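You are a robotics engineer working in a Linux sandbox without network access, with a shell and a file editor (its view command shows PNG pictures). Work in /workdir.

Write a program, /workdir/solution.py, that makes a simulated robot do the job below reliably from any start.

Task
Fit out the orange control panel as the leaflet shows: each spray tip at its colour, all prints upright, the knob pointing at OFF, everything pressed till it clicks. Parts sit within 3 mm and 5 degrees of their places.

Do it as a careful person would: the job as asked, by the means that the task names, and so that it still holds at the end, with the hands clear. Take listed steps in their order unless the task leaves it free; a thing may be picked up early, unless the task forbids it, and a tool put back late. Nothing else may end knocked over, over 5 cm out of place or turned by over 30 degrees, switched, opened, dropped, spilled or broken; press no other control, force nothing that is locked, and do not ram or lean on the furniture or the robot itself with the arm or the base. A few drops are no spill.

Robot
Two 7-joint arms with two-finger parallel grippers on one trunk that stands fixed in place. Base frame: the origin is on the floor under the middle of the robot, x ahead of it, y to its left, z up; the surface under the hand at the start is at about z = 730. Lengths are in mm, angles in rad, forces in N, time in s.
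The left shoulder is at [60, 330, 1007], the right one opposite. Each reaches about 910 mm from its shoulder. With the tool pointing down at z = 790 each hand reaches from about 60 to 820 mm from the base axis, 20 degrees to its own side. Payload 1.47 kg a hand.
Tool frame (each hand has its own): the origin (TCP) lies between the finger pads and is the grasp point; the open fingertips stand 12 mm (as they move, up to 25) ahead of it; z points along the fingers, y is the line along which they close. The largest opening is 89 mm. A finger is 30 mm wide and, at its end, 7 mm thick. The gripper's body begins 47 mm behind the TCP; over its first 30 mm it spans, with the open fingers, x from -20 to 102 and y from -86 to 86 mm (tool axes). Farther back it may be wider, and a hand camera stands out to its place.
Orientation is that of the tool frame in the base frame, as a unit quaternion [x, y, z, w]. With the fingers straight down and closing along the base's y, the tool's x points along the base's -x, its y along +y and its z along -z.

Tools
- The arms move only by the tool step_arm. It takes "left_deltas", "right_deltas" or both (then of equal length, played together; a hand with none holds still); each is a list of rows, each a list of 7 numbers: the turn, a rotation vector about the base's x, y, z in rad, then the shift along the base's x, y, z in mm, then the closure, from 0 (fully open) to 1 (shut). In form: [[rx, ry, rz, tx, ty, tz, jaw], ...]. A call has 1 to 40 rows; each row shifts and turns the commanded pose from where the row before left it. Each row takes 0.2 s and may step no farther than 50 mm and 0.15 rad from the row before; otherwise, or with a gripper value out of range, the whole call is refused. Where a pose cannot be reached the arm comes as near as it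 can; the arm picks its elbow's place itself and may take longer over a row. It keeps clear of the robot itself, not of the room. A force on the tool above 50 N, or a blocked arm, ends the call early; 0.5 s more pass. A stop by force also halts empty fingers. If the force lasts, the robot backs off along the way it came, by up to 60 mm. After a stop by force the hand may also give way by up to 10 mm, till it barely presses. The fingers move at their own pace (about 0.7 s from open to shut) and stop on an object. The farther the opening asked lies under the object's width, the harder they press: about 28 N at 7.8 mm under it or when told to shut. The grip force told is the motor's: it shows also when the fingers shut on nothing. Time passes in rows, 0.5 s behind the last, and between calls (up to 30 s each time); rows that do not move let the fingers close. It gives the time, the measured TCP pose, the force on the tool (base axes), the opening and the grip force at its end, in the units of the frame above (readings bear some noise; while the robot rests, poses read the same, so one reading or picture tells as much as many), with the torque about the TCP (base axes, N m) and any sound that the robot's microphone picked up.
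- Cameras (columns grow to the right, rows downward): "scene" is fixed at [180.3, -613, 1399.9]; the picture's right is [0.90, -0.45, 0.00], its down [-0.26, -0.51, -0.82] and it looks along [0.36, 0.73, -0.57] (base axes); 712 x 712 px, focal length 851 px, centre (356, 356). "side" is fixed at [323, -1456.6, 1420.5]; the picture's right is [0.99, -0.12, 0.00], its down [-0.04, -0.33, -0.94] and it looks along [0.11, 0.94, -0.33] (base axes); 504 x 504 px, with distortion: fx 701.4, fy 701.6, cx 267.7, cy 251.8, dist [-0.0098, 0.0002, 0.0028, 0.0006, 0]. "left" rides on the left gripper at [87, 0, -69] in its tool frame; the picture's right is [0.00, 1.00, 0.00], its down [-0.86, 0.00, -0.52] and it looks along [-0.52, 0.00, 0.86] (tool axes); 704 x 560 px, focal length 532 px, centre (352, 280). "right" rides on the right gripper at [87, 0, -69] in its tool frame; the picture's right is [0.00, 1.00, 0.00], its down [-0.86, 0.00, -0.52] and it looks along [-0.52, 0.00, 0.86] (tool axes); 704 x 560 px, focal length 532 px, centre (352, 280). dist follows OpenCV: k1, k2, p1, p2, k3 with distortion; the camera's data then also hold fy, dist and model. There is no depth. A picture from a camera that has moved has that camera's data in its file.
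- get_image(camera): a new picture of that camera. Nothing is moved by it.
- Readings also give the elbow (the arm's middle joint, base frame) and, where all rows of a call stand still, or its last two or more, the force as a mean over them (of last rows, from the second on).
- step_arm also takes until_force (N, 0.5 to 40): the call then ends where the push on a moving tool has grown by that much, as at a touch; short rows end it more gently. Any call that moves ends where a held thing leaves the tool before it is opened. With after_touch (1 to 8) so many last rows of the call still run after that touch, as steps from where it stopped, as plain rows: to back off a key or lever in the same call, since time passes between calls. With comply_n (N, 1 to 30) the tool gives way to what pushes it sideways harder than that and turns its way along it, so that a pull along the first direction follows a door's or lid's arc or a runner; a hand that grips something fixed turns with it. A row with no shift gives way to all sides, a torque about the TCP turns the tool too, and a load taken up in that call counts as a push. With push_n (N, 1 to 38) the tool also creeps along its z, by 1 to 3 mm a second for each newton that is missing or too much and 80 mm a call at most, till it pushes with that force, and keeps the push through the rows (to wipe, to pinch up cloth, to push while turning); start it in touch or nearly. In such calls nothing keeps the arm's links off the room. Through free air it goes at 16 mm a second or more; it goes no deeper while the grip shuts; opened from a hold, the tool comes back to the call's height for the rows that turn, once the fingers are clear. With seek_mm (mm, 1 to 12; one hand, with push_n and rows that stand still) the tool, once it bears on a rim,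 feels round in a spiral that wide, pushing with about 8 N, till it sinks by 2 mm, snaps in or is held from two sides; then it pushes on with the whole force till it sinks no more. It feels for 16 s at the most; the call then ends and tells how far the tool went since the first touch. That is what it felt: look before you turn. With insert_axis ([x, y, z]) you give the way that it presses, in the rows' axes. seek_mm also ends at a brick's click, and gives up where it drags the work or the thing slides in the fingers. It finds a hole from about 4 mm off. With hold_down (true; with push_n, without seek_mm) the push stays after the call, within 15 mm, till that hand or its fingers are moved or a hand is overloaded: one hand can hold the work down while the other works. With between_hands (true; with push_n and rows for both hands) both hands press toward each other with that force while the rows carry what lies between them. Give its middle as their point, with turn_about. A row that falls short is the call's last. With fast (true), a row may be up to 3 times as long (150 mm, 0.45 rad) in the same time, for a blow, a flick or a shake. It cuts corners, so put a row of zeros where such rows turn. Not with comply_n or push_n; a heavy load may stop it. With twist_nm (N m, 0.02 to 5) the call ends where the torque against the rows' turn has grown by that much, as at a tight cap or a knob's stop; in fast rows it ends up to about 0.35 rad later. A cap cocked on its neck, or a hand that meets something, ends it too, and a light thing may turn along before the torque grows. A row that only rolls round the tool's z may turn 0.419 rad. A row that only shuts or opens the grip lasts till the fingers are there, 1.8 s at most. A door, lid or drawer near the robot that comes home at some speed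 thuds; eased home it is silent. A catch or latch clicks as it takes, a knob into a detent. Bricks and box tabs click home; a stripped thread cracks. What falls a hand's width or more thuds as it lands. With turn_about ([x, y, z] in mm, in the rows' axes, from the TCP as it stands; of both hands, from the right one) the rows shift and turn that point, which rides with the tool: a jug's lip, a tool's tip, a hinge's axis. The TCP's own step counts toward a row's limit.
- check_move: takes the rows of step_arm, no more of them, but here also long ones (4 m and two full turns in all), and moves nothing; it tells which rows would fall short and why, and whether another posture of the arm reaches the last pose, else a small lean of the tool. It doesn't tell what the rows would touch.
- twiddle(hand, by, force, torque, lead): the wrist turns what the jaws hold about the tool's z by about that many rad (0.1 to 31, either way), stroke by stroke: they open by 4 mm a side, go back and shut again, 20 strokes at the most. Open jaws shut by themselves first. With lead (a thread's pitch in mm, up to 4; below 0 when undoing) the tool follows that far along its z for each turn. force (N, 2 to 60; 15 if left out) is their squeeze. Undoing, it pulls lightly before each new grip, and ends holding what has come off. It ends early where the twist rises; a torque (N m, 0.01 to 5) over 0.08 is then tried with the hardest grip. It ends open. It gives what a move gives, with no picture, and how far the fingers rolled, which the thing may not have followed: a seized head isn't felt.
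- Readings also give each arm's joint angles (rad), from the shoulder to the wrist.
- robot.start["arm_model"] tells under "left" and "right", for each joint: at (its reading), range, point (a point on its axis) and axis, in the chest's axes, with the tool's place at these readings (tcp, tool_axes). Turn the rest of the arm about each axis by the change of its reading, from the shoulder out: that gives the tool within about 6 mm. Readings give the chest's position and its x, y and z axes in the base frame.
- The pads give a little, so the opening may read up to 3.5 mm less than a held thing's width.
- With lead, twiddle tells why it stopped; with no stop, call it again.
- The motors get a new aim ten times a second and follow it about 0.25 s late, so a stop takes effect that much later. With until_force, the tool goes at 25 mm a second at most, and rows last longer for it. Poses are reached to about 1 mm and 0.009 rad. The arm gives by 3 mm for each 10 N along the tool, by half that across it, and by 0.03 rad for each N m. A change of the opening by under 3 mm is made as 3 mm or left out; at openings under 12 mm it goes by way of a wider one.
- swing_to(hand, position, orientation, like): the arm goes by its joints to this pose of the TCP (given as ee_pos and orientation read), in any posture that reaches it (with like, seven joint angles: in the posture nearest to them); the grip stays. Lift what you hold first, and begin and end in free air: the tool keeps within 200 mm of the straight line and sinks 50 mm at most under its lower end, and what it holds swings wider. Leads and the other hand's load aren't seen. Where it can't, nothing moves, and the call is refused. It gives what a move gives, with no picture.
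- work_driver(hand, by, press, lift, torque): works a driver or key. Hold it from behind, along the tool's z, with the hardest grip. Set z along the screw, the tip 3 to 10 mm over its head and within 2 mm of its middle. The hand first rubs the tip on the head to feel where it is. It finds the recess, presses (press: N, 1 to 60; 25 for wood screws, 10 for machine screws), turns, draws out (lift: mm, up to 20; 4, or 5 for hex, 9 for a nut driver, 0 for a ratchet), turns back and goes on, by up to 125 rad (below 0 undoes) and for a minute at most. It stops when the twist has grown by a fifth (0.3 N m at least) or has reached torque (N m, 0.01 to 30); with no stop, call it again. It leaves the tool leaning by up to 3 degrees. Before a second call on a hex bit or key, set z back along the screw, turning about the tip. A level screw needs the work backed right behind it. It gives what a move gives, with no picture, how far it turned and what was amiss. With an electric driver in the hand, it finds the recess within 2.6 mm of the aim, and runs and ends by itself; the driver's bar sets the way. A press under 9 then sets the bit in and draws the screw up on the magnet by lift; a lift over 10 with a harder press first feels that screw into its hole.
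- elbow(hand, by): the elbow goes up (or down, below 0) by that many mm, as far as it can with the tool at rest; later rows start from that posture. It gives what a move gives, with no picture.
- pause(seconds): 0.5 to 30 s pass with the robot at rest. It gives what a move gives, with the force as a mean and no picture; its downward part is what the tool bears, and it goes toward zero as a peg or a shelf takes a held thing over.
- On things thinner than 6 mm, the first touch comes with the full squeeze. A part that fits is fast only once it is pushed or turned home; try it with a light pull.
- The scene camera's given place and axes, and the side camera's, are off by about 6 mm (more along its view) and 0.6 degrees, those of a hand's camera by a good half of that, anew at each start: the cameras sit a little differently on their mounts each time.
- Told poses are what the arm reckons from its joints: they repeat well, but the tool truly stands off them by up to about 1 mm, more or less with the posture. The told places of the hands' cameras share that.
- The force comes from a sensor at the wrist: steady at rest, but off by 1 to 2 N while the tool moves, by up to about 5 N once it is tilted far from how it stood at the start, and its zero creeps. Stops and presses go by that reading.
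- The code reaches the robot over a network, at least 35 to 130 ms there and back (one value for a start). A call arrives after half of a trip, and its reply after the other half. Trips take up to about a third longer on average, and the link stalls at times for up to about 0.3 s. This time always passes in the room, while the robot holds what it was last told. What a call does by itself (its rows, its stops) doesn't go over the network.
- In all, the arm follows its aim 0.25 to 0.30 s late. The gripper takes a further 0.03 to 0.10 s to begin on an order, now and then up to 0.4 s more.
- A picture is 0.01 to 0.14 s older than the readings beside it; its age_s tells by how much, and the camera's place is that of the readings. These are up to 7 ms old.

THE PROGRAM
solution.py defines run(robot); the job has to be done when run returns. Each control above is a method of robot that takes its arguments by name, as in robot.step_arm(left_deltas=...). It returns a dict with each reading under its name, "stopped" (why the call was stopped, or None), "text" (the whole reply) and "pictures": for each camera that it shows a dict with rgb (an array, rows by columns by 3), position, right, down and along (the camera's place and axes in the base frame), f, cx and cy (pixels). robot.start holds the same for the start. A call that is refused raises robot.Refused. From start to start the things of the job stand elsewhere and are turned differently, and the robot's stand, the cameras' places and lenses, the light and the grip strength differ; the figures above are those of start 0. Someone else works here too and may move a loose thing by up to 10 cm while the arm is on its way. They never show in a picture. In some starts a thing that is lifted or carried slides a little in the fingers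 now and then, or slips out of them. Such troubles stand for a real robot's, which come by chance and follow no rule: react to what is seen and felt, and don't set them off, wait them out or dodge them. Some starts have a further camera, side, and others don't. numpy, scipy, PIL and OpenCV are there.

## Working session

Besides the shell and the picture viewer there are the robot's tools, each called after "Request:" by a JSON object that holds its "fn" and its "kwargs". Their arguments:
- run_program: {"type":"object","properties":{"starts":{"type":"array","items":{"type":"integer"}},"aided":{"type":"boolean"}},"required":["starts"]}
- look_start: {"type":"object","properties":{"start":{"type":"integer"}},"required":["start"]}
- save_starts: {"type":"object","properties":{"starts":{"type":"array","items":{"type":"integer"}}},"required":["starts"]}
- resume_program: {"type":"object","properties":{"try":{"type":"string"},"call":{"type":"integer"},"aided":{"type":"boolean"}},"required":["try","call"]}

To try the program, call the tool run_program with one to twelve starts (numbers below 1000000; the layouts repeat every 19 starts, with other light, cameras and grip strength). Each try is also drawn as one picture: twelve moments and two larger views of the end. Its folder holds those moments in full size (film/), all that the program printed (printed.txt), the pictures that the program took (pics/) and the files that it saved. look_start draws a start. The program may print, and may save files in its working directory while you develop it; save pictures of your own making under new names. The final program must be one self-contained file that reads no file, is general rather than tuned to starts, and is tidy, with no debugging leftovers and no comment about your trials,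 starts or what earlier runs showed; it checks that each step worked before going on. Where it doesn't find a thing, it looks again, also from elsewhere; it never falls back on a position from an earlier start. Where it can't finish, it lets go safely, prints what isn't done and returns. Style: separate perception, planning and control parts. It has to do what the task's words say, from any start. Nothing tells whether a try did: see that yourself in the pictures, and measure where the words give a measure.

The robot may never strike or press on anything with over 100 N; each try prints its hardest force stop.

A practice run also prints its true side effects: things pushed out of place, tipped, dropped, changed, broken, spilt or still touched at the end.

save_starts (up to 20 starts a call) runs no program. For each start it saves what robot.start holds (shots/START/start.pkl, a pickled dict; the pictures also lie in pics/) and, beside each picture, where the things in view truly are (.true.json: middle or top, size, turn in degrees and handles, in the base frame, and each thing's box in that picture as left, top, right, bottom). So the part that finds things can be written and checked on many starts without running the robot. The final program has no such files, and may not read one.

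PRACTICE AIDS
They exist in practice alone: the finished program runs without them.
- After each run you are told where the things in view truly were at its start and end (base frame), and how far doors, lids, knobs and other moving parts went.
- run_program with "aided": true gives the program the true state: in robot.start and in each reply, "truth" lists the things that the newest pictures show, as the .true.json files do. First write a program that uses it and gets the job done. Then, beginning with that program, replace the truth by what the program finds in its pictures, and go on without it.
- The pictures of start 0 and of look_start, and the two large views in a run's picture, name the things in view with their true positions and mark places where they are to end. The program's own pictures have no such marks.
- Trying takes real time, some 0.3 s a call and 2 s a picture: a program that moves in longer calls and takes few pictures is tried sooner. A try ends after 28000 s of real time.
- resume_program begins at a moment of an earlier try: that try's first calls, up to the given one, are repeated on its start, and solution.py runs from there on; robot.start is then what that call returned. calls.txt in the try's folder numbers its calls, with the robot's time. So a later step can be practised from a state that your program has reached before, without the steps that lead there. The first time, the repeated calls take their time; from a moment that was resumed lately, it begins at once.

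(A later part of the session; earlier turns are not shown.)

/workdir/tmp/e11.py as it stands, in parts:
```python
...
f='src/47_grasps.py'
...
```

View /workdir/runs/044_start126/film.png

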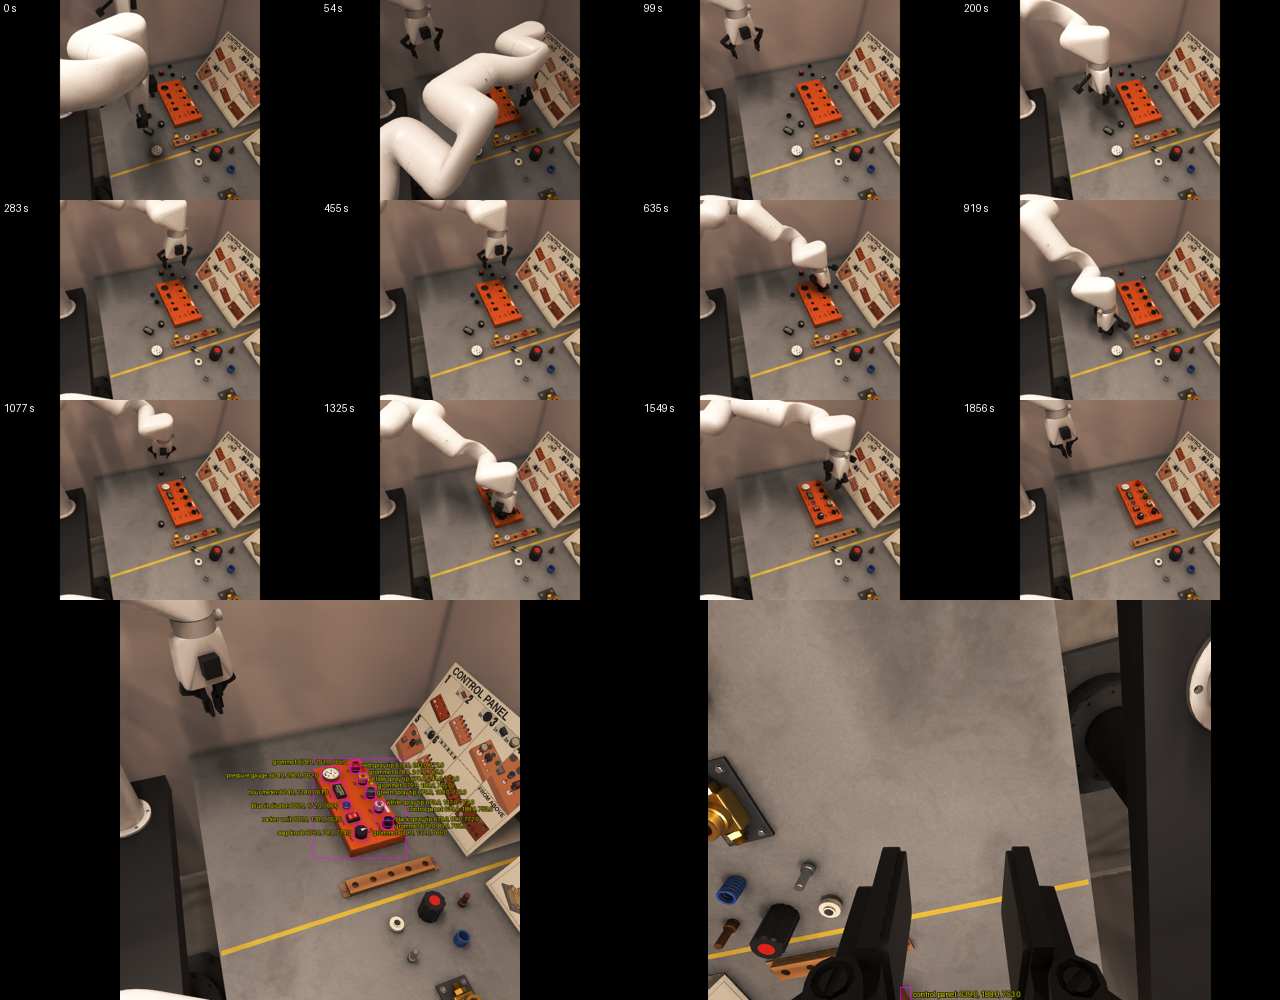

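View /workdir/runs/044_start125/film.png

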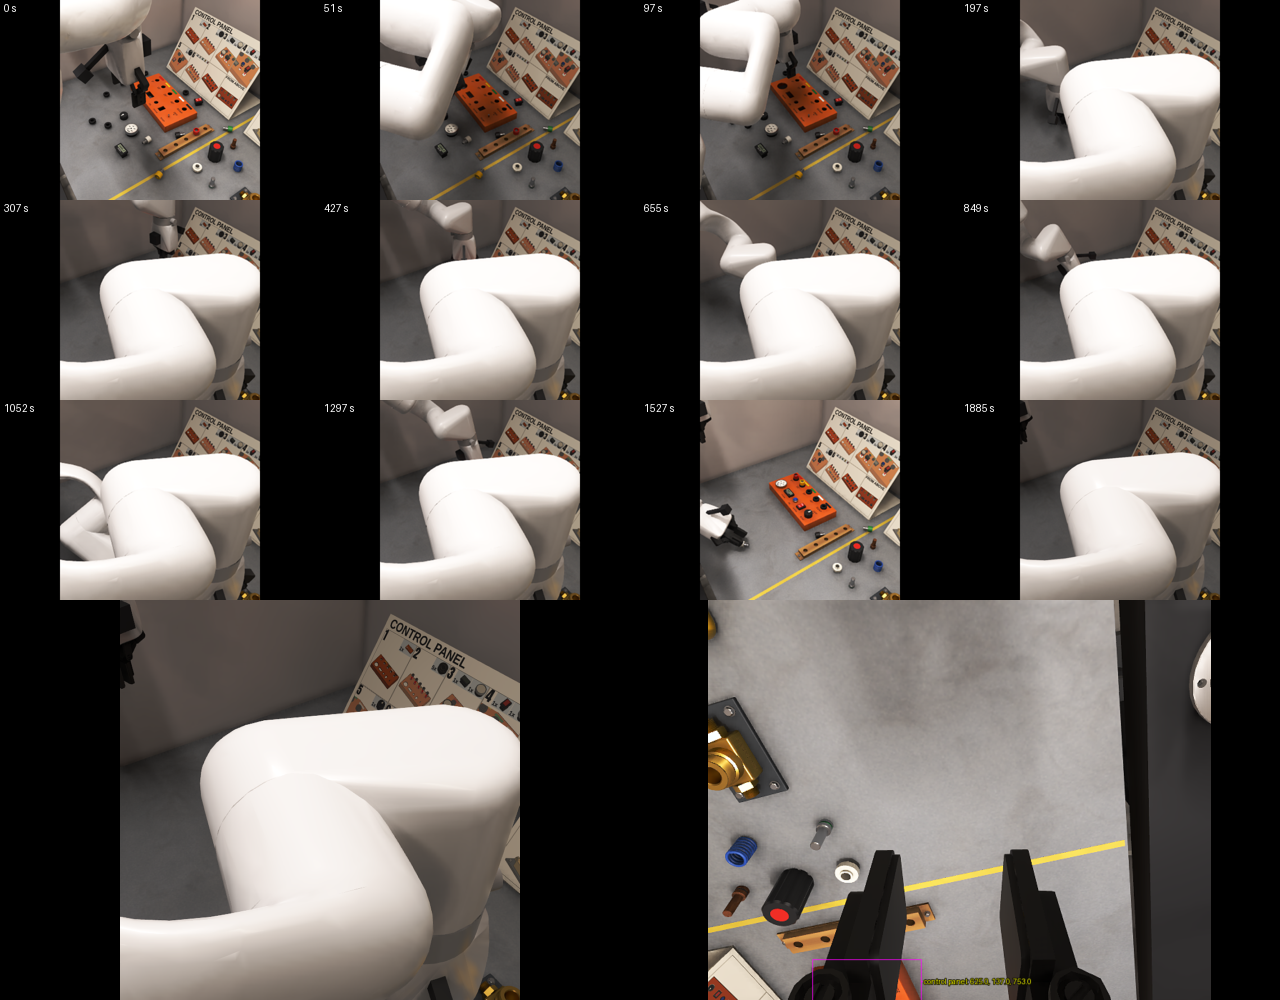

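```bash
cd /workdir && cmp solution.py tmp/final_044.py && echo same; grep -nE "open\(|pickle|imwrite|imread|\.save\(|np\.load|truth|TODO|debug|DEBUG|trial|start [0-9]|runs/|earlier run" solution.py; echo ---; grep -nE "^import|^from" solution.py; echo ---; grep -n "print(" solution.py; echo ---; sed -n 1,30p solution.py; for s in 115 116 117 118 119 120 121 122 123 124 125 126; do echo "== $s: $(cat runs/044_start$s/printed.txt | tr '\n' '|')"; done
```

```text
same
---
6:import copy
7:import itertools
8:from collections import Counter, defaultdict
9:from contextlib import suppress
10:from dataclasses import dataclass, field, replace
11:from functools import cache, cached_property, lru_cache, reduce
13:import cv2
14:import numpy as np
15:from scipy import ndimage
16:from scipy.optimize import least_squares, linear_sum_assignment
17:from scipy.spatial.transform import Rotation
---
301:    def has_print(self):
913:    read, match = fit_print(KNOB, ends[k], view)
929:def fit_print(kind, pose, view):
1028:    read, match = fit_print(kind, pose, view)
2491:    def check_print(self, seat, view):
2507:            self.check_print(seat, view)
2648:                print(f"Setback: {trouble}.")
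2660:                    print(f"While withdrawing: {trouble}.")
2662:        print("Not done: " + "; ".join(undone) + "." if undone else "The panel is fitted out.")
---
"""Fit out the orange control panel in the leaflet's order.

Sections: geometry, the things of the job, perception, planning, control, the job.
Lengths are in mm, angles in rad, forces in N. Poses are 4 x 4 matrices.
"""
import copy
import itertools
from collections import Counter, defaultdict
from contextlib import suppress
from dataclasses import dataclass, field, replace
from functools import cache, cached_property, lru_cache, reduce

import cv2
import numpy as np
from scipy import ndimage
from scipy.optimize import least_squares, linear_sum_assignment
from scipy.spatial.transform import Rotation

# =============================================================================
# Geometry
# =============================================================================

UP = np.array([0.0, 0.0, 1.0])


def unit(v):
    v = np.asarray(v, float)
    return v / np.maximum(np.linalg.norm(v, axis=-1, keepdims=True), 1e-9)


== 115: The panel is fitted out.|
== 116: The panel is fitted out.|
== 117: The panel is fitted out.|
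== 118: The panel is fitted out.|
== 119: The panel is fitted out.|
== 120: Setback: the gauge isn't where it was.|The panel is fitted out.|
== 121: The panel is fitted out.|
== 122: Setback: the grommet isn't where it was.|The panel is fitted out.|
== 123: The panel is fitted out.|
== 124: Setback: the grommet isn't where it was.|The panel is fitted out.|
== 125: Setback: the indicator slipped out of the fingers.|The panel is fitted out.|
== 126: Setback: the grommet isn't where it was.|Setback: the grommet slipped out of the fingers.|The panel is fitted out.|
```

```bash
cd /workdir && ls runs/044_start125/pics | grep -v json | tail -6 && python3 - <<'E'
import glob, cv2, numpy as np
fs=[f for f in sorted(glob.glob('runs/044_start125/pics/*'), key=lambda f:int(f.split('/')[-1].split('_')[0])) if not f.endswith('.json') and ('left' in f or 'right' in f)][-4:]
print(fs)
ims=[cv2.resize(cv2.imread(f),(704,560)) for f in fs]
cv2.imwrite('tmp/m1.jpg', np.vstack([np.hstack(ims[:2]),np.hstack(ims[2:])]))
E
```

```text
947_left.png
961_right.png
964_right.png
979_right.png
988_right.png
991_right.png
['runs/044_start125/pics/1178_right.png', 'runs/044_start125/pics/1181_right.png', 'runs/044_start125/pics/1195_right.png', 'runs/044_start125/pics/1202_left.png']
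```

View /workdir/tmp/m1.jpg

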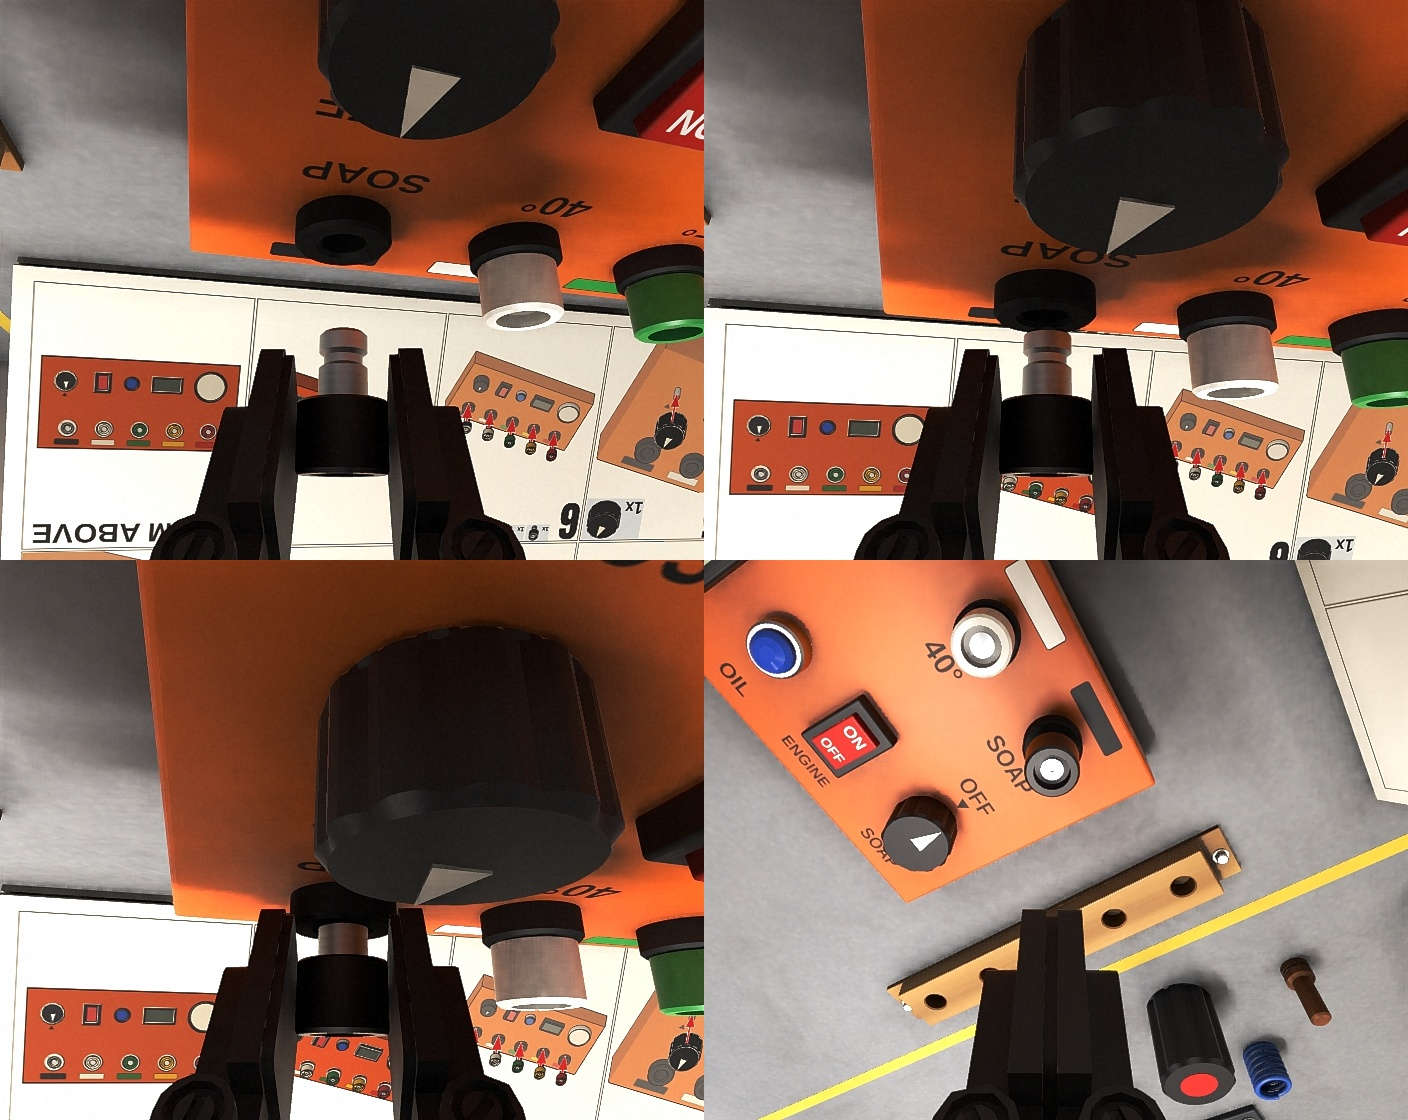

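Request:
{"fn": "run_program", "kwargs": {"starts": [127,128,129,130,131,132,133,134,135,136,137,138]}}

```text
start 127: the program ran to its end; ended at 1780 s after 1086 calls; force stops 0; side effects: none; picture: runs/045_start127/film.png
truly, at the start (base frame, mm): control panel middle [612.0, 186.0, 753.0], turned -88.0 degrees; grommet middle [307.0, 305.0, 737.0], turned -43.0 degrees; red spray tip middle [636.0, -73.0, 741.0], turned -67.0 degrees; grommet middle [586.0, 390.0, 737.0], turned 50.0 degrees; yellow spray tip middle [333.0, 55.0, 741.0], turned 60.0 degrees; grommet middle [744.0, 131.0, 737.0], turned 132.0 degrees; green spray tip middle [745.0, -105.0, 741.0], turned 0.0 degrees; grommet middle [725.0, 234.0, 737.0], turned -117.0 degrees; white spray tip middle [478.0, -120.0, 741.0], turned -127.0 degrees; grommet middle [488.0, 332.0, 737.0], turned -168.0 degrees; black spray tip middle [566.0, -94.0, 741.0], turned -58.0 degrees; pressure gauge middle [367.0, 130.0, 743.0], turned 27.0 degrees; hour meter middle [494.0, 18.0, 742.0], turned 12.0 degrees; blue indicator middle [434.0, 92.0, 741.0], turned -55.0 degrees; rocker unit middle [741.0, 76.0, 744.0], turned -175.0 degrees; soap knob middle [495.0, 180.0, 739.0], turned 6.0 degrees
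truly, at the end (base frame, mm): control panel middle [614.0, 195.0, 753.0], turned -88.0 degrees; grommet middle [658.0, 93.0, 765.0], turned 83.0 degrees; red spray tip middle [649.0, 301.0, 772.0], turned 163.0 degrees; grommet middle [649.0, 301.0, 765.0], turned 115.0 degrees; yellow spray tip middle [651.0, 249.0, 772.0], turned 62.0 degrees; grommet middle [656.0, 145.0, 765.0], turned 18.0 degrees; green spray tip middle [654.0, 197.0, 772.0], turned -163.0 degrees; grommet middle [654.0, 197.0, 765.0], turned 67.0 degrees; white spray tip middle [656.0, 145.0, 772.0], turned 157.0 degrees; grommet middle [651.0, 249.0, 765.0], turned 73.0 degrees; black spray tip middle [658.0, 93.0, 772.0], turned -89.0 degrees; pressure gauge middle [575.0, 296.0, 762.0], turned -88.0 degrees; hour meter middle [578.0, 230.0, 761.0], turned -88.0 degrees; blue indicator middle [580.0, 178.0, 766.0], turned 46.0 degrees; rocker unit middle [582.0, 136.0, 763.0], turned -88.0 degrees; soap knob middle [584.0, 84.0, 774.0], turned -87.0 degrees
Setback: the green tip slipped out of the fingers.
The panel is fitted out.

start 128: the program ran to its end; ended at 1960 s after 1194 calls; force stops 0; side effects: none; picture: runs/045_start128/film.png
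truly, at the start (base frame, mm): control panel middle [628.0, 115.0, 753.0], turned -89.0 degrees; grommet middle [542.0, 341.0, 737.0], turned 3.0 degrees; red spray tip middle [692.0, -122.0, 741.0], turned -31.0 degrees; grommet middle [699.0, 428.0, 737.0], turned -142.0 degrees; yellow spray tip middle [497.0, -85.0, 750.0], turned -90.0 degrees; grommet middle [565.0, 398.0, 737.0], turned -169.0 degrees; green spray tip middle [742.0, -34.0, 741.0], turned 147.0 degrees; grommet middle [425.0, 316.0, 737.0], turned 21.0 degrees; white spray tip middle [466.0, -156.0, 741.0], turned 176.0 degrees; grommet middle [658.0, 319.0, 737.0], turned -180.0 degrees; black spray tip middle [585.0, -85.0, 750.0], turned -90.0 degrees; pressure gauge middle [439.0, 110.0, 743.0], turned -153.0 degrees; hour meter middle [307.0, -17.0, 742.0], turned -122.0 degrees; blue indicator middle [407.0, 229.0, 741.0], turned 90.0 degrees; rocker unit middle [737.0, 132.0, 744.0], turned 119.0 degrees; soap knob middle [488.0, -5.0, 739.0], turned -27.0 degrees
truly, at the end (base frame, mm): control panel middle [630.0, 112.0, 753.0], turned -90.0 degrees; grommet middle [670.0, 111.0, 765.0], turned -130.0 degrees; red spray tip middle [670.0, 215.0, 772.0], turned 160.0 degrees; grommet middle [669.0, 7.0, 765.0], turned 23.0 degrees; yellow spray tip middle [670.0, 163.0, 772.0], turned -63.0 degrees; grommet middle [670.0, 59.0, 765.0], turned -23.0 degrees; green spray tip middle [670.0, 111.0, 772.0], turned 146.0 degrees; grommet middle [670.0, 163.0, 765.0], turned 143.0 degrees; white spray tip middle [670.0, 59.0, 772.0], turned 170.0 degrees; grommet middle [670.0, 215.0, 765.0], turned 104.0 degrees; black spray tip middle [669.0, 7.0, 772.0], turned -31.0 degrees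; pressure gauge middle [596.0, 214.0, 762.0], turned -90.0 degrees; hour meter middle [596.0, 148.0, 761.0], turned -90.0 degrees; blue indicator middle [596.0, 96.0, 766.0], turned 177.0 degrees; rocker unit middle [596.0, 54.0, 763.0], turned -90.0 degrees; soap knob middle [595.0, 2.0, 774.0], turned -91.0 degrees
Setback: the indicator slipped out of the fingers.
Setback: the indicator slipped out of the fingers.
The panel is fitted out.

start 129: the program ran to its end; ended at 1822 s after 1093 calls; force stops 0; side effects: none; picture: runs/045_start129/film.png
truly, at the start (base frame, mm): control panel middle [652.0, 144.0, 753.0], turned -88.0 degrees; grommet middle [458.0, -26.0, 737.0], turned -104.0 degrees; red spray tip middle [654.0, -121.0, 741.0], turned 27.0 degrees; grommet middle [397.0, 397.0, 737.0], turned -7.0 degrees; yellow spray tip middle [497.0, -204.0, 741.0], turned -68.0 degrees; grommet middle [485.0, 258.0, 737.0], turned 98.0 degrees; green spray tip middle [722.0, -40.0, 741.0], turned -120.0 degrees; grommet middle [648.0, 338.0, 737.0], turned -70.0 degrees; white spray tip middle [541.0, -85.0, 750.0], turned -90.0 degrees; grommet middle [407.0, 303.0, 737.0], turned 128.0 degrees; black spray tip middle [593.0, -54.0, 741.0], turned 173.0 degrees; pressure gauge middle [447.0, 123.0, 743.0], turned 166.0 degrees; hour meter middle [408.0, 46.0, 742.0], turned 153.0 degrees; blue indicator middle [586.0, 418.0, 741.0], turned -136.0 degrees; rocker unit middle [519.0, 320.0, 744.0], turned -133.0 degrees; soap knob middle [510.0, 26.0, 739.0], turned -90.0 degrees
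truly, at the end (base frame, mm): control panel middle [654.0, 143.0, 753.0], turned -88.0 degrees; grommet middle [691.0, 248.0, 765.0], turned 83.0 degrees; red spray tip middle [691.0, 248.0, 772.0], turned 163.0 degrees; grommet middle [697.0, 40.0, 765.0], turned -80.0 degrees; yellow spray tip middle [692.0, 196.0, 772.0], turned -177.0 degrees; grommet middle [692.0, 196.0, 765.0], turned 26.0 degrees; green spray tip middle [694.0, 144.0, 772.0], turned 162.0 degrees; grommet middle [695.0, 92.0, 765.0], turned -127.0 degrees; white spray tip middle [695.0, 92.0, 772.0], turned 108.0 degrees; grommet middle [694.0, 144.0, 765.0], turned -62.0 degrees; black spray tip middle [697.0, 40.0, 772.0], turned -91.0 degrees; pressure gauge middle [617.0, 244.0, 762.0], turned -88.0 degrees; hour meter middle [619.0, 178.0, 761.0], turned -88.0 degrees; blue indicator middle [620.0, 126.0, 766.0], turned -169.0 degrees; rocker unit middle [621.0, 84.0, 763.0], turned -88.0 degrees; soap knob middle [623.0, 32.0, 774.0], turned -89.0 degrees
The panel is fitted out.

start 130: the program ran to its end; ended at 1551 s after 1008 calls; force stops 1, the hardest at 50 N; side effects: none; picture: runs/045_start130/film.png
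truly, at the start (base frame, mm): control panel middle [668.0, 108.0, 753.0], turned -82.0 degrees; grommet middle [522.0, 391.0, 737.0], turned 63.0 degrees; red spray tip middle [629.0, -85.0, 750.0], turned -90.0 degrees; grommet middle [490.0, 118.0, 737.0], turned -122.0 degrees; yellow spray tip middle [497.0, -85.0, 750.0], turned -90.0 degrees; grommet middle [654.0, 355.0, 737.0], turned -127.0 degrees; green spray tip middle [673.0, -85.0, 750.0], turned -90.0 degrees; grommet middle [539.0, 311.0, 737.0], turned 142.0 degrees; white spray tip middle [541.0, -85.0, 750.0], turned -90.0 degrees; grommet middle [717.0, 304.0, 737.0], turned 144.0 degrees; black spray tip middle [585.0, -85.0, 750.0], turned -90.0 degrees; pressure gauge middle [410.0, 125.0, 743.0], turned 51.0 degrees; hour meter middle [715.0, -142.0, 742.0], turned 123.0 degrees; blue indicator middle [595.0, 343.0, 741.0], turned 50.0 degrees; rocker unit middle [344.0, 20.0, 744.0], turned -6.0 degrees; soap knob middle [474.0, 332.0, 739.0], turned -137.0 degrees
truly, at the end (base frame, mm): control panel middle [667.0, 110.0, 753.0], turned -82.0 degrees; grommet middle [721.0, 13.0, 765.0], turned -91.0 degrees; red spray tip middle [691.0, 218.0, 772.0], turned 24.0 degrees; grommet middle [691.0, 218.0, 765.0], turned -113.0 degrees; yellow spray tip middle [699.0, 167.0, 772.0], turned -98.0 degrees; grommet middle [714.0, 64.0, 765.0], turned 16.0 degrees; green spray tip middle [706.0, 115.0, 772.0], turned 4.0 degrees; grommet middle [699.0, 167.0, 765.0], turned 16.0 degrees; white spray tip middle [714.0, 64.0, 772.0], turned -144.0 degrees; grommet middle [706.0, 115.0, 765.0], turned 63.0 degrees; black spray tip middle [721.0, 13.0, 772.0], turned -173.0 degrees; pressure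 gauge middle [618.0, 206.0, 762.0], turned -80.0 degrees; hour meter middle [628.0, 140.0, 761.0], turned -82.0 degrees; blue indicator middle [635.0, 89.0, 766.0], turned -97.0 degrees; rocker unit middle [641.0, 47.0, 763.0], turned -82.0 degrees; soap knob middle [649.0, -4.0, 774.0], turned -81.0 degrees
Setback: the left arm was stopped on its way.
Setback: the grommet isn't where it was.
The panel is fitted out.

start 131: the program ran to its end; ended at 1572 s after 985 calls; force stops 1, the hardest at 50 N; side effects: none; picture: runs/045_start131/film.png
truly, at the start (base frame, mm): control panel middle [624.0, 155.0, 753.0], turned -91.0 degrees; grommet middle [672.0, 478.0, 737.0], turned -24.0 degrees; red spray tip middle [630.0, -77.0, 741.0], turned -97.0 degrees; grommet middle [294.0, 309.0, 737.0], turned -94.0 degrees; yellow spray tip middle [351.0, 14.0, 741.0], turned 96.0 degrees; grommet middle [613.0, 375.0, 737.0], turned -30.0 degrees; green spray tip middle [691.0, -99.0, 741.0], turned -51.0 degrees; grommet middle [676.0, 423.0, 737.0], turned -137.0 degrees; white spray tip middle [541.0, -35.0, 750.0], turned -90.0 degrees; grommet middle [712.0, 368.0, 737.0], turned -120.0 degrees; black spray tip middle [585.0, -35.0, 750.0], turned -90.0 degrees; pressure gauge middle [418.0, 73.0, 743.0], turned 35.0 degrees; hour meter middle [369.0, 206.0, 742.0], turned -62.0 degrees; blue indicator middle [494.0, 359.0, 741.0], turned -169.0 degrees; rocker unit middle [418.0, 284.0, 744.0], turned 148.0 degrees; soap knob middle [496.0, 75.0, 739.0], turned 25.0 degrees
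truly, at the end (base frame, mm): control panel middle [633.0, 162.0, 753.0], turned -94.0 degrees; grommet middle [665.0, 56.0, 765.0], turned 140.0 degrees; red spray tip middle [680.0, 263.0, 772.0], turned 164.0 degrees; grommet middle [669.0, 108.0, 765.0], turned 7.0 degrees; yellow spray tip middle [676.0, 212.0, 772.0], turned 176.0 degrees; grommet middle [680.0, 263.0, 765.0], turned 13.0 degrees; green spray tip middle [673.0, 160.0, 772.0], turned 176.0 degrees; grommet middle [673.0, 160.0, 765.0], turned -52.0 degrees; white spray tip middle [669.0, 108.0, 772.0], turned -79.0 degrees; grommet middle [676.0, 212.0, 765.0], turned 25.0 degrees; black spray tip middle [665.0, 56.0, 772.0], turned -77.0 degrees; pressure gauge middle [606.0, 267.0, 762.0], turned -94.0 degrees; hour meter middle [601.0, 201.0, 761.0], turned -94.0 degrees; blue indicator middle [598.0, 149.0, 766.0], turned -107.0 degrees; rocker unit middle [595.0, 107.0, 763.0], turned -94.0 degrees; soap knob middle [591.0, 55.0, 774.0], turned -95.0 degrees
The panel is fitted out.

start 132: the program ran to its end; ended at 1632 s after 998 calls; force stops 1, the hardest at 50 N; side effects: none; picture: runs/045_start132/film.png
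truly, at the start (base frame, mm): control panel middle [649.0, 122.0, 753.0], turned -75.0 degrees; grommet middle [442.0, 78.0, 737.0], turned 166.0 degrees; red spray tip middle [646.0, -126.0, 741.0], turned -111.0 degrees; grommet middle [618.0, 381.0, 737.0], turned -48.0 degrees; yellow spray tip middle [323.0, -106.0, 741.0], turned -29.0 degrees; grommet middle [411.0, 168.0, 737.0], turned 35.0 degrees; green spray tip middle [750.0, -131.0, 741.0], turned 163.0 degrees; grommet middle [522.0, 327.0, 737.0], turned 96.0 degrees; white spray tip middle [541.0, -85.0, 750.0], turned -90.0 degrees; grommet middle [408.0, 283.0, 737.0], turned -71.0 degrees; black spray tip middle [591.0, -117.0, 741.0], turned 173.0 degrees; pressure gauge middle [283.0, 211.0, 743.0], turned -102.0 degrees; hour meter middle [522.0, -141.0, 742.0], turned 118.0 degrees; blue indicator middle [370.0, 105.0, 741.0], turned -111.0 degrees; rocker unit middle [426.0, -23.0, 744.0], turned 34.0 degrees; soap knob middle [490.0, 131.0, 739.0], turned -114.0 degrees
truly, at the end (base frame, mm): control panel middle [645.0, 119.0, 753.0], turned -75.0 degrees; grommet middle [657.0, 230.0, 765.0], turned 166.0 degrees; red spray tip middle [657.0, 230.0, 772.0], turned -154.0 degrees; grommet middle [710.0, 29.0, 765.0], turned -155.0 degrees; yellow spray tip middle [670.0, 180.0, 772.0], turned -149.0 degrees; grommet middle [670.0, 180.0, 765.0], turned 127.0 degrees; green spray tip middle [683.0, 130.0, 772.0], turned -153.0 degrees; grommet middle [683.0, 130.0, 765.0], turned -127.0 degrees; white spray tip middle [697.0, 79.0, 772.0], turned 31.0 degrees; grommet middle [697.0, 79.0, 765.0], turned 65.0 degrees; black spray tip middle [710.0, 29.0, 772.0], turned -58.0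 degrees; pressure gauge middle [586.0, 209.0, 762.0], turned -74.0 degrees; hour meter middle [603.0, 145.0, 761.0], turned -75.0 degrees; blue indicator middle [616.0, 95.0, 766.0], turned -163.0 degrees; rocker unit middle [627.0, 55.0, 763.0], turned -75.0 degrees; soap knob middle [640.0, 4.0, 774.0], turned -75.0 degrees
The panel is fitted out.

start 133: the program ran to its end; ended at 1699 s after 1053 calls; force stops 0; side effects: none; picture: runs/045_start133/film.png
truly, at the start (base frame, mm): control panel middle [620.0, 115.0, 753.0], turned -90.0 degrees; grommet middle [398.0, -16.0, 737.0], turned 142.0 degrees; red spray tip middle [629.0, -85.0, 750.0], turned -90.0 degrees; grommet middle [402.0, 286.0, 737.0], turned -139.0 degrees; yellow spray tip middle [430.0, -126.0, 741.0], turned 36.0 degrees; grommet middle [723.0, 89.0, 737.0], turned -174.0 degrees; green spray tip middle [726.0, -155.0, 741.0], turned -180.0 degrees; grommet middle [402.0, 151.0, 737.0], turned 76.0 degrees; white spray tip middle [528.0, -122.0, 741.0], turned -113.0 degrees; grommet middle [329.0, 312.0, 737.0], turned 113.0 degrees; black spray tip middle [567.0, -153.0, 741.0], turned 63.0 degrees; pressure gauge middle [474.0, 122.0, 743.0], turned 89.0 degrees; hour meter middle [472.0, 13.0, 742.0], turned 162.0 degrees; blue indicator middle [538.0, 411.0, 741.0], turned 89.0 degrees; rocker unit middle [493.0, 299.0, 744.0], turned 122.0 degrees; soap knob middle [486.0, 201.0, 739.0], turned -45.0 degrees
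truly, at the end (base frame, mm): control panel middle [617.0, 117.0, 753.0], turned -90.0 degrees; grommet middle [657.0, 221.0, 765.0], turned 52.0 degrees; red spray tip middle [657.0, 221.0, 772.0], turned -137.0 degrees; grommet middle [657.0, 117.0, 765.0], turned 84.0 degrees; yellow spray tip middle [657.0, 169.0, 772.0], turned -104.0 degrees; grommet middle [657.0, 13.0, 765.0], turned 84.0 degrees; green spray tip middle [657.0, 117.0, 772.0], turned 169.0 degrees; grommet middle [657.0, 169.0, 765.0], turned 19.0 degrees; white spray tip middle [657.0, 65.0, 772.0], turned -65.0 degrees; grommet middle [657.0, 65.0, 765.0], turned -142.0 degrees; black spray tip middle [657.0, 13.0, 772.0], turned 72.0 degrees; pressure gauge middle [583.0, 219.0, 762.0], turned -90.0 degrees; hour meter middle [583.0, 153.0, 761.0], turned -90.0 degrees; blue indicator middle [583.0, 101.0, 766.0], turned 63.0 degrees; rocker unit middle [583.0, 59.0, 763.0], turned -90.0 degrees; soap knob middle [583.0, 7.0, 774.0], turned -90.0 degrees
Setback: the right hand met something on its way down.
The panel is fitted out.

start 134: the program ran to its end; ended at 1779 s after 1112 calls; force stops 0; side effects: none; picture: runs/045_start134/film.png
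truly, at the start (base frame, mm): control panel middle [601.0, 177.0, 753.0], turned -97.0 degrees; grommet middle [631.0, 401.0, 737.0], turned -16.0 degrees; red spray tip middle [629.0, -35.0, 750.0], turned -90.0 degrees; grommet middle [801.0, 394.0, 737.0], turned 55.0 degrees; yellow spray tip middle [315.0, 46.0, 741.0], turned -83.0 degrees; grommet middle [457.0, 457.0, 737.0], turned -33.0 degrees; green spray tip middle [673.0, -35.0, 750.0], turned -90.0 degrees; grommet middle [422.0, 402.0, 737.0], turned -81.0 degrees; white spray tip middle [408.0, -35.0, 741.0], turned -135.0 degrees; grommet middle [694.0, 443.0, 737.0], turned -144.0 degrees; black spray tip middle [521.0, 2.0, 741.0], turned 173.0 degrees; pressure gauge middle [450.0, 151.0, 743.0], turned 135.0 degrees; hour meter middle [443.0, 321.0, 742.0], turned 140.0 degrees; blue indicator middle [626.0, 447.0, 741.0], turned 179.0 degrees; rocker unit middle [576.0, 408.0, 744.0], turned -52.0 degrees; soap knob middle [405.0, 242.0, 739.0], turned -117.0 degrees
truly, at the end (base frame, mm): control panel middle [602.0, 176.0, 753.0], turned -97.0 degrees; grommet middle [648.0, 223.0, 765.0], turned -170.0 degrees; red spray tip middle [655.0, 274.0, 772.0], turned 67.0 degrees; grommet middle [628.0, 68.0, 765.0], turned -58.0 degrees; yellow spray tip middle [648.0, 223.0, 772.0], turned -160.0 degrees; grommet middle [635.0, 119.0, 765.0], turned -73.0 degrees; green spray tip middle [641.0, 171.0, 772.0], turned 67.0 degrees; grommet middle [655.0, 274.0, 765.0], turned 152.0 degrees; white spray tip middle [635.0, 119.0, 772.0], turned -112.0 degrees; grommet middle [641.0, 171.0, 765.0], turned 75.0 degrees; black spray tip middle [628.0, 68.0, 772.0], turned -130.0 degrees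; pressure gauge middle [581.0, 282.0, 762.0], turned -98.0 degrees; hour meter middle [573.0, 216.0, 761.0], turned -97.0 degrees; blue indicator middle [566.0, 165.0, 766.0], turned 95.0 degrees; rocker unit middle [561.0, 123.0, 763.0], turned -97.0 degrees; soap knob middle [554.0, 71.0, 774.0], turned -97.0 degrees
Setback: the yellow tip isn't where it was.
The panel is fitted out.

start 135: the program ran to its end; ended at 1760 s after 1084 calls; force stops 0; side effects: none; picture: runs/045_start135/film.png
truly, at the start (base frame, mm): control panel middle [682.0, 100.0, 753.0], turned 84.0 degrees; grommet middle [704.0, 376.0, 737.0], turned -121.0 degrees; red spray tip middle [741.0, -131.0, 741.0], turned -146.0 degrees; grommet middle [328.0, 234.0, 737.0], turned 133.0 degrees; yellow spray tip middle [486.0, -27.0, 741.0], turned -179.0 degrees; grommet middle [792.0, 430.0, 737.0], turned 32.0 degrees; green spray tip middle [814.0, -125.0, 741.0], turned 29.0 degrees; grommet middle [523.0, 367.0, 737.0], turned 118.0 degrees; white spray tip middle [591.0, -85.0, 750.0], turned -90.0 degrees; grommet middle [588.0, 312.0, 737.0], turned 14.0 degrees; black spray tip middle [635.0, -85.0, 750.0], turned -90.0 degrees; pressure gauge middle [540.0, 118.0, 743.0], turned -103.0 degrees; hour meter middle [423.0, -47.0, 742.0], turned 8.0 degrees; blue indicator middle [547.0, 218.0, 741.0], turned 170.0 degrees; rocker unit middle [449.0, 165.0, 744.0], turned -64.0 degrees; soap knob middle [487.0, 36.0, 739.0], turned 18.0 degrees
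truly, at the end (base frame, mm): control panel middle [680.0, 100.0, 753.0], turned 84.0 degrees; grommet middle [645.0, 156.0, 765.0], turned -172.0 degrees; red spray tip middle [629.0, 1.0, 772.0], turned -108.0 degrees; grommet middle [634.0, 53.0, 765.0], turned -61.0 degrees; yellow spray tip middle [634.0, 53.0, 772.0], turned -127.0 degrees; grommet middle [651.0, 208.0, 765.0], turned -35.0 degrees; green spray tip middle [640.0, 105.0, 772.0], turned 163.0 degrees; grommet middle [640.0, 105.0, 765.0], turned -175.0 degrees; white spray tip middle [645.0, 156.0, 772.0], turned 24.0 degrees; grommet middle [629.0, 1.0, 765.0], turned 50.0 degrees; black spray tip middle [651.0, 208.0, 772.0], turned -51.0 degrees; pressure gauge middle [703.0, -5.0, 762.0], turned 84.0 degrees; hour meter middle [710.0, 61.0, 761.0], turned 84.0 degrees; blue indicator middle [715.0, 113.0, 766.0], turned 170.0 degrees; rocker unit middle [719.0, 154.0, 763.0], turned 84.0 degrees; soap knob middle [725.0, 206.0, 774.0], turned 85.0 degrees
Setback: the gauge isn't where it was.
The panel is fitted out.

start 136: the program ran to its end; ended at 1414 s after 933 calls; force stops 0; side effects: none; picture: runs/045_start136/film.png
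truly, at the start (base frame, mm): control panel middle [615.0, 102.0, 753.0], turned -88.0 degrees; grommet middle [727.0, 199.0, 737.0], turned 136.0 degrees; red spray tip middle [629.0, -85.0, 750.0], turned -90.0 degrees; grommet middle [384.0, -23.0, 737.0], turned 97.0 degrees; yellow spray tip middle [324.0, 59.0, 741.0], turned -132.0 degrees; grommet middle [729.0, 21.0, 737.0], turned -124.0 degrees; green spray tip middle [750.0, -119.0, 741.0], turned 69.0 degrees; grommet middle [533.0, 409.0, 737.0], turned 50.0 degrees; white spray tip middle [541.0, -85.0, 750.0], turned -90.0 degrees; grommet middle [495.0, 80.0, 737.0], turned -60.0 degrees; black spray tip middle [487.0, -124.0, 741.0], turned 111.0 degrees; pressure gauge middle [469.0, 17.0, 743.0], turned 7.0 degrees; hour meter middle [483.0, 249.0, 742.0], turned -27.0 degrees; blue indicator middle [384.0, 316.0, 741.0], turned -136.0 degrees; rocker unit middle [595.0, 305.0, 744.0], turned -87.0 degrees; soap knob middle [480.0, 183.0, 739.0], turned 97.0 degrees
truly, at the end (base frame, mm): control panel middle [620.0, 102.0, 753.0], turned -88.0 degrees; grommet middle [658.0, 156.0, 765.0], turned -39.0 degrees; red spray tip middle [656.0, 208.0, 772.0], turned 121.0 degrees; grommet middle [656.0, 208.0, 765.0], turned -171.0 degrees; yellow spray tip middle [658.0, 156.0, 772.0], turned -161.0 degrees; grommet middle [662.0, 52.0, 765.0], turned 88.0 degrees; green spray tip middle [660.0, 104.0, 772.0], turned -178.0 degrees; grommet middle [664.0, 0.0, 765.0], turned -156.0 degrees; white spray tip middle [662.0, 52.0, 772.0], turned 79.0 degrees; grommet middle [660.0, 104.0, 765.0], turned 110.0 degrees; black spray tip middle [664.0, 0.0, 772.0], turned -73.0 degrees; pressure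 gauge middle [582.0, 203.0, 762.0], turned -89.0 degrees; hour meter middle [585.0, 137.0, 761.0], turned -88.0 degrees; blue indicator middle [587.0, 85.0, 766.0], turned 6.0 degrees; rocker unit middle [588.0, 43.0, 763.0], turned -88.0 degrees; soap knob middle [590.0, -9.0, 774.0], turned -88.0 degrees
The panel is fitted out.

start 137: the program ran to its end; ended at 1722 s after 1129 calls; force stops 0; side effects: none; picture: runs/045_start137/film.png
truly, at the start (base frame, mm): control panel middle [670.0, 165.0, 753.0], turned -90.0 degrees; grommet middle [363.0, 358.0, 737.0], turned 42.0 degrees; red spray tip middle [679.0, -35.0, 750.0], turned -90.0 degrees; grommet middle [469.0, 127.0, 737.0], turned 46.0 degrees; yellow spray tip middle [547.0, 28.0, 741.0], turned 90.0 degrees; grommet middle [695.0, 394.0, 737.0], turned 38.0 degrees; green spray tip middle [771.0, 122.0, 741.0], turned 165.0 degrees; grommet middle [779.0, 289.0, 737.0], turned -113.0 degrees; white spray tip middle [491.0, -117.0, 741.0], turned 171.0 degrees; grommet middle [605.0, 442.0, 737.0], turned 129.0 degrees; black spray tip middle [635.0, -35.0, 750.0], turned -90.0 degrees; pressure gauge middle [446.0, 278.0, 743.0], turned -86.0 degrees; hour meter middle [535.0, 114.0, 742.0], turned -46.0 degrees; blue indicator middle [518.0, 304.0, 741.0], turned 113.0 degrees; rocker unit middle [781.0, 229.0, 744.0], turned 143.0 degrees; soap knob middle [437.0, 54.0, 739.0], turned 46.0 degrees
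truly, at the end (base frame, mm): control panel middle [671.0, 165.0, 753.0], turned -90.0 degrees; grommet middle [711.0, 164.0, 765.0], turned -20.0 degrees; red spray tip middle [711.0, 268.0, 772.0], turned 135.0 degrees; grommet middle [711.0, 268.0, 765.0], turned -130.0 degrees; yellow spray tip middle [711.0, 216.0, 772.0], turned -156.0 degrees; grommet middle [711.0, 216.0, 765.0], turned -112.0 degrees; green spray tip middle [711.0, 165.0, 772.0], turned -167.0 degrees; grommet middle [711.0, 112.0, 765.0], turned 157.0 degrees; white spray tip middle [711.0, 112.0, 772.0], turned -179.0 degrees; grommet middle [711.0, 60.0, 765.0], turned -78.0 degrees; black spray tip middle [711.0, 61.0, 772.0], turned -180.0 degrees; pressure gauge middle [637.0, 267.0, 762.0], turned -91.0 degrees; hour meter middle [637.0, 201.0, 761.0], turned -90.0 degrees; blue indicator middle [637.0, 149.0, 766.0], turned 62.0 degrees; rocker unit middle [637.0, 107.0, 763.0], turned -90.0 degrees; soap knob middle [637.0, 55.0, 774.0], turned -91.0 degrees
Setback: the meter slipped out of the fingers.
Setback: the indicator isn't where it was.
The panel is fitted out.

start 138: the program ran to its end; ended at 1466 s after 943 calls; force stops 0; side effects: none; picture: runs/045_start138/film.png
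truly, at the start (base frame, mm): control panel middle [728.0, 113.0, 753.0], turned -87.0 degrees; grommet middle [747.0, 337.0, 737.0], turned 72.0 degrees; red spray tip middle [679.0, -85.0, 750.0], turned -90.0 degrees; grommet middle [486.0, 374.0, 737.0], turned -165.0 degrees; yellow spray tip middle [379.0, -83.0, 741.0], turned 167.0 degrees; grommet middle [782.0, 384.0, 737.0], turned 178.0 degrees; green spray tip middle [772.0, -110.0, 741.0], turned 113.0 degrees; grommet middle [644.0, 392.0, 737.0], turned 25.0 degrees; white spray tip middle [588.0, -49.0, 741.0], turned -81.0 degrees; grommet middle [477.0, 131.0, 737.0], turned 72.0 degrees; black spray tip middle [635.0, -85.0, 750.0], turned -90.0 degrees; pressure gauge middle [595.0, 302.0, 743.0], turned 116.0 degrees; hour meter middle [578.0, 30.0, 742.0], turned 36.0 degrees; blue indicator middle [433.0, 329.0, 741.0], turned 77.0 degrees; rocker unit middle [471.0, -28.0, 744.0], turned 14.0 degrees; soap knob middle [587.0, 218.0, 739.0], turned 146.0 degrees
truly, at the end (base frame, mm): control panel middle [706.0, 115.0, 753.0], turned -87.0 degrees; grommet middle [743.0, 169.0, 765.0], turned -63.0 degrees; red spray tip middle [740.0, 221.0, 772.0], turned -132.0 degrees; grommet middle [746.0, 117.0, 765.0], turned 93.0 degrees; yellow spray tip middle [743.0, 169.0, 772.0], turned -162.0 degrees; grommet middle [751.0, 13.0, 765.0], turned 59.0 degrees; green spray tip middle [746.0, 117.0, 772.0], turned 152.0 degrees; grommet middle [749.0, 65.0, 765.0], turned -180.0 degrees; white spray tip middle [749.0, 65.0, 772.0], turned 168.0 degrees; grommet middle [741.0, 221.0, 765.0], turned -12.0 degrees; black spray tip middle [751.0, 13.0, 772.0], turned -28.0 degrees; pressure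 gauge middle [667.0, 215.0, 762.0], turned -85.0 degrees; hour meter middle [670.0, 149.0, 761.0], turned -87.0 degrees; blue indicator middle [673.0, 97.0, 766.0], turned 78.0 degrees; rocker unit middle [675.0, 55.0, 763.0], turned -87.0 degrees; soap knob middle [678.0, 3.0, 774.0], turned -88.0 degrees
The panel is fitted out.
```

```bash
cd /workdir && for s in 130 131 132 133; do echo "=== $s"; head -3 runs/045_start$s/calls.txt | cut -c1-200; grep -n -i -E "50 N|blocked|overload|above" runs/045_start$s/calls.txt | cut -c1-260 | head; done; ls runs/045_start130; cut -d' ' -f3- runs/045_start130/calls.txt | sed -E 's/[0-9.-]+//g' | sort | uniq -c | sort -rn | head -20
```

```text
=== 130
1 5.3 s swing_to
2 8.4 s step_arm
3 9.9 s elbow
=== 131
1 5.3 s swing_to
2 6.3 s step_arm
3 12.9 s swing_to
=== 132
1 5.5 s swing_to
2 6.5 s step_arm
3 8.0 s swing_to
=== 133
1 5.3 s swing_to
2 6.3 s step_arm
3 12.9 s swing_to
calls.txt
film
film.png
pics
printed.txt
solution.py
    746 s step_arm
    154 s get_image
    107 s swing_to
      1 s elbow
```

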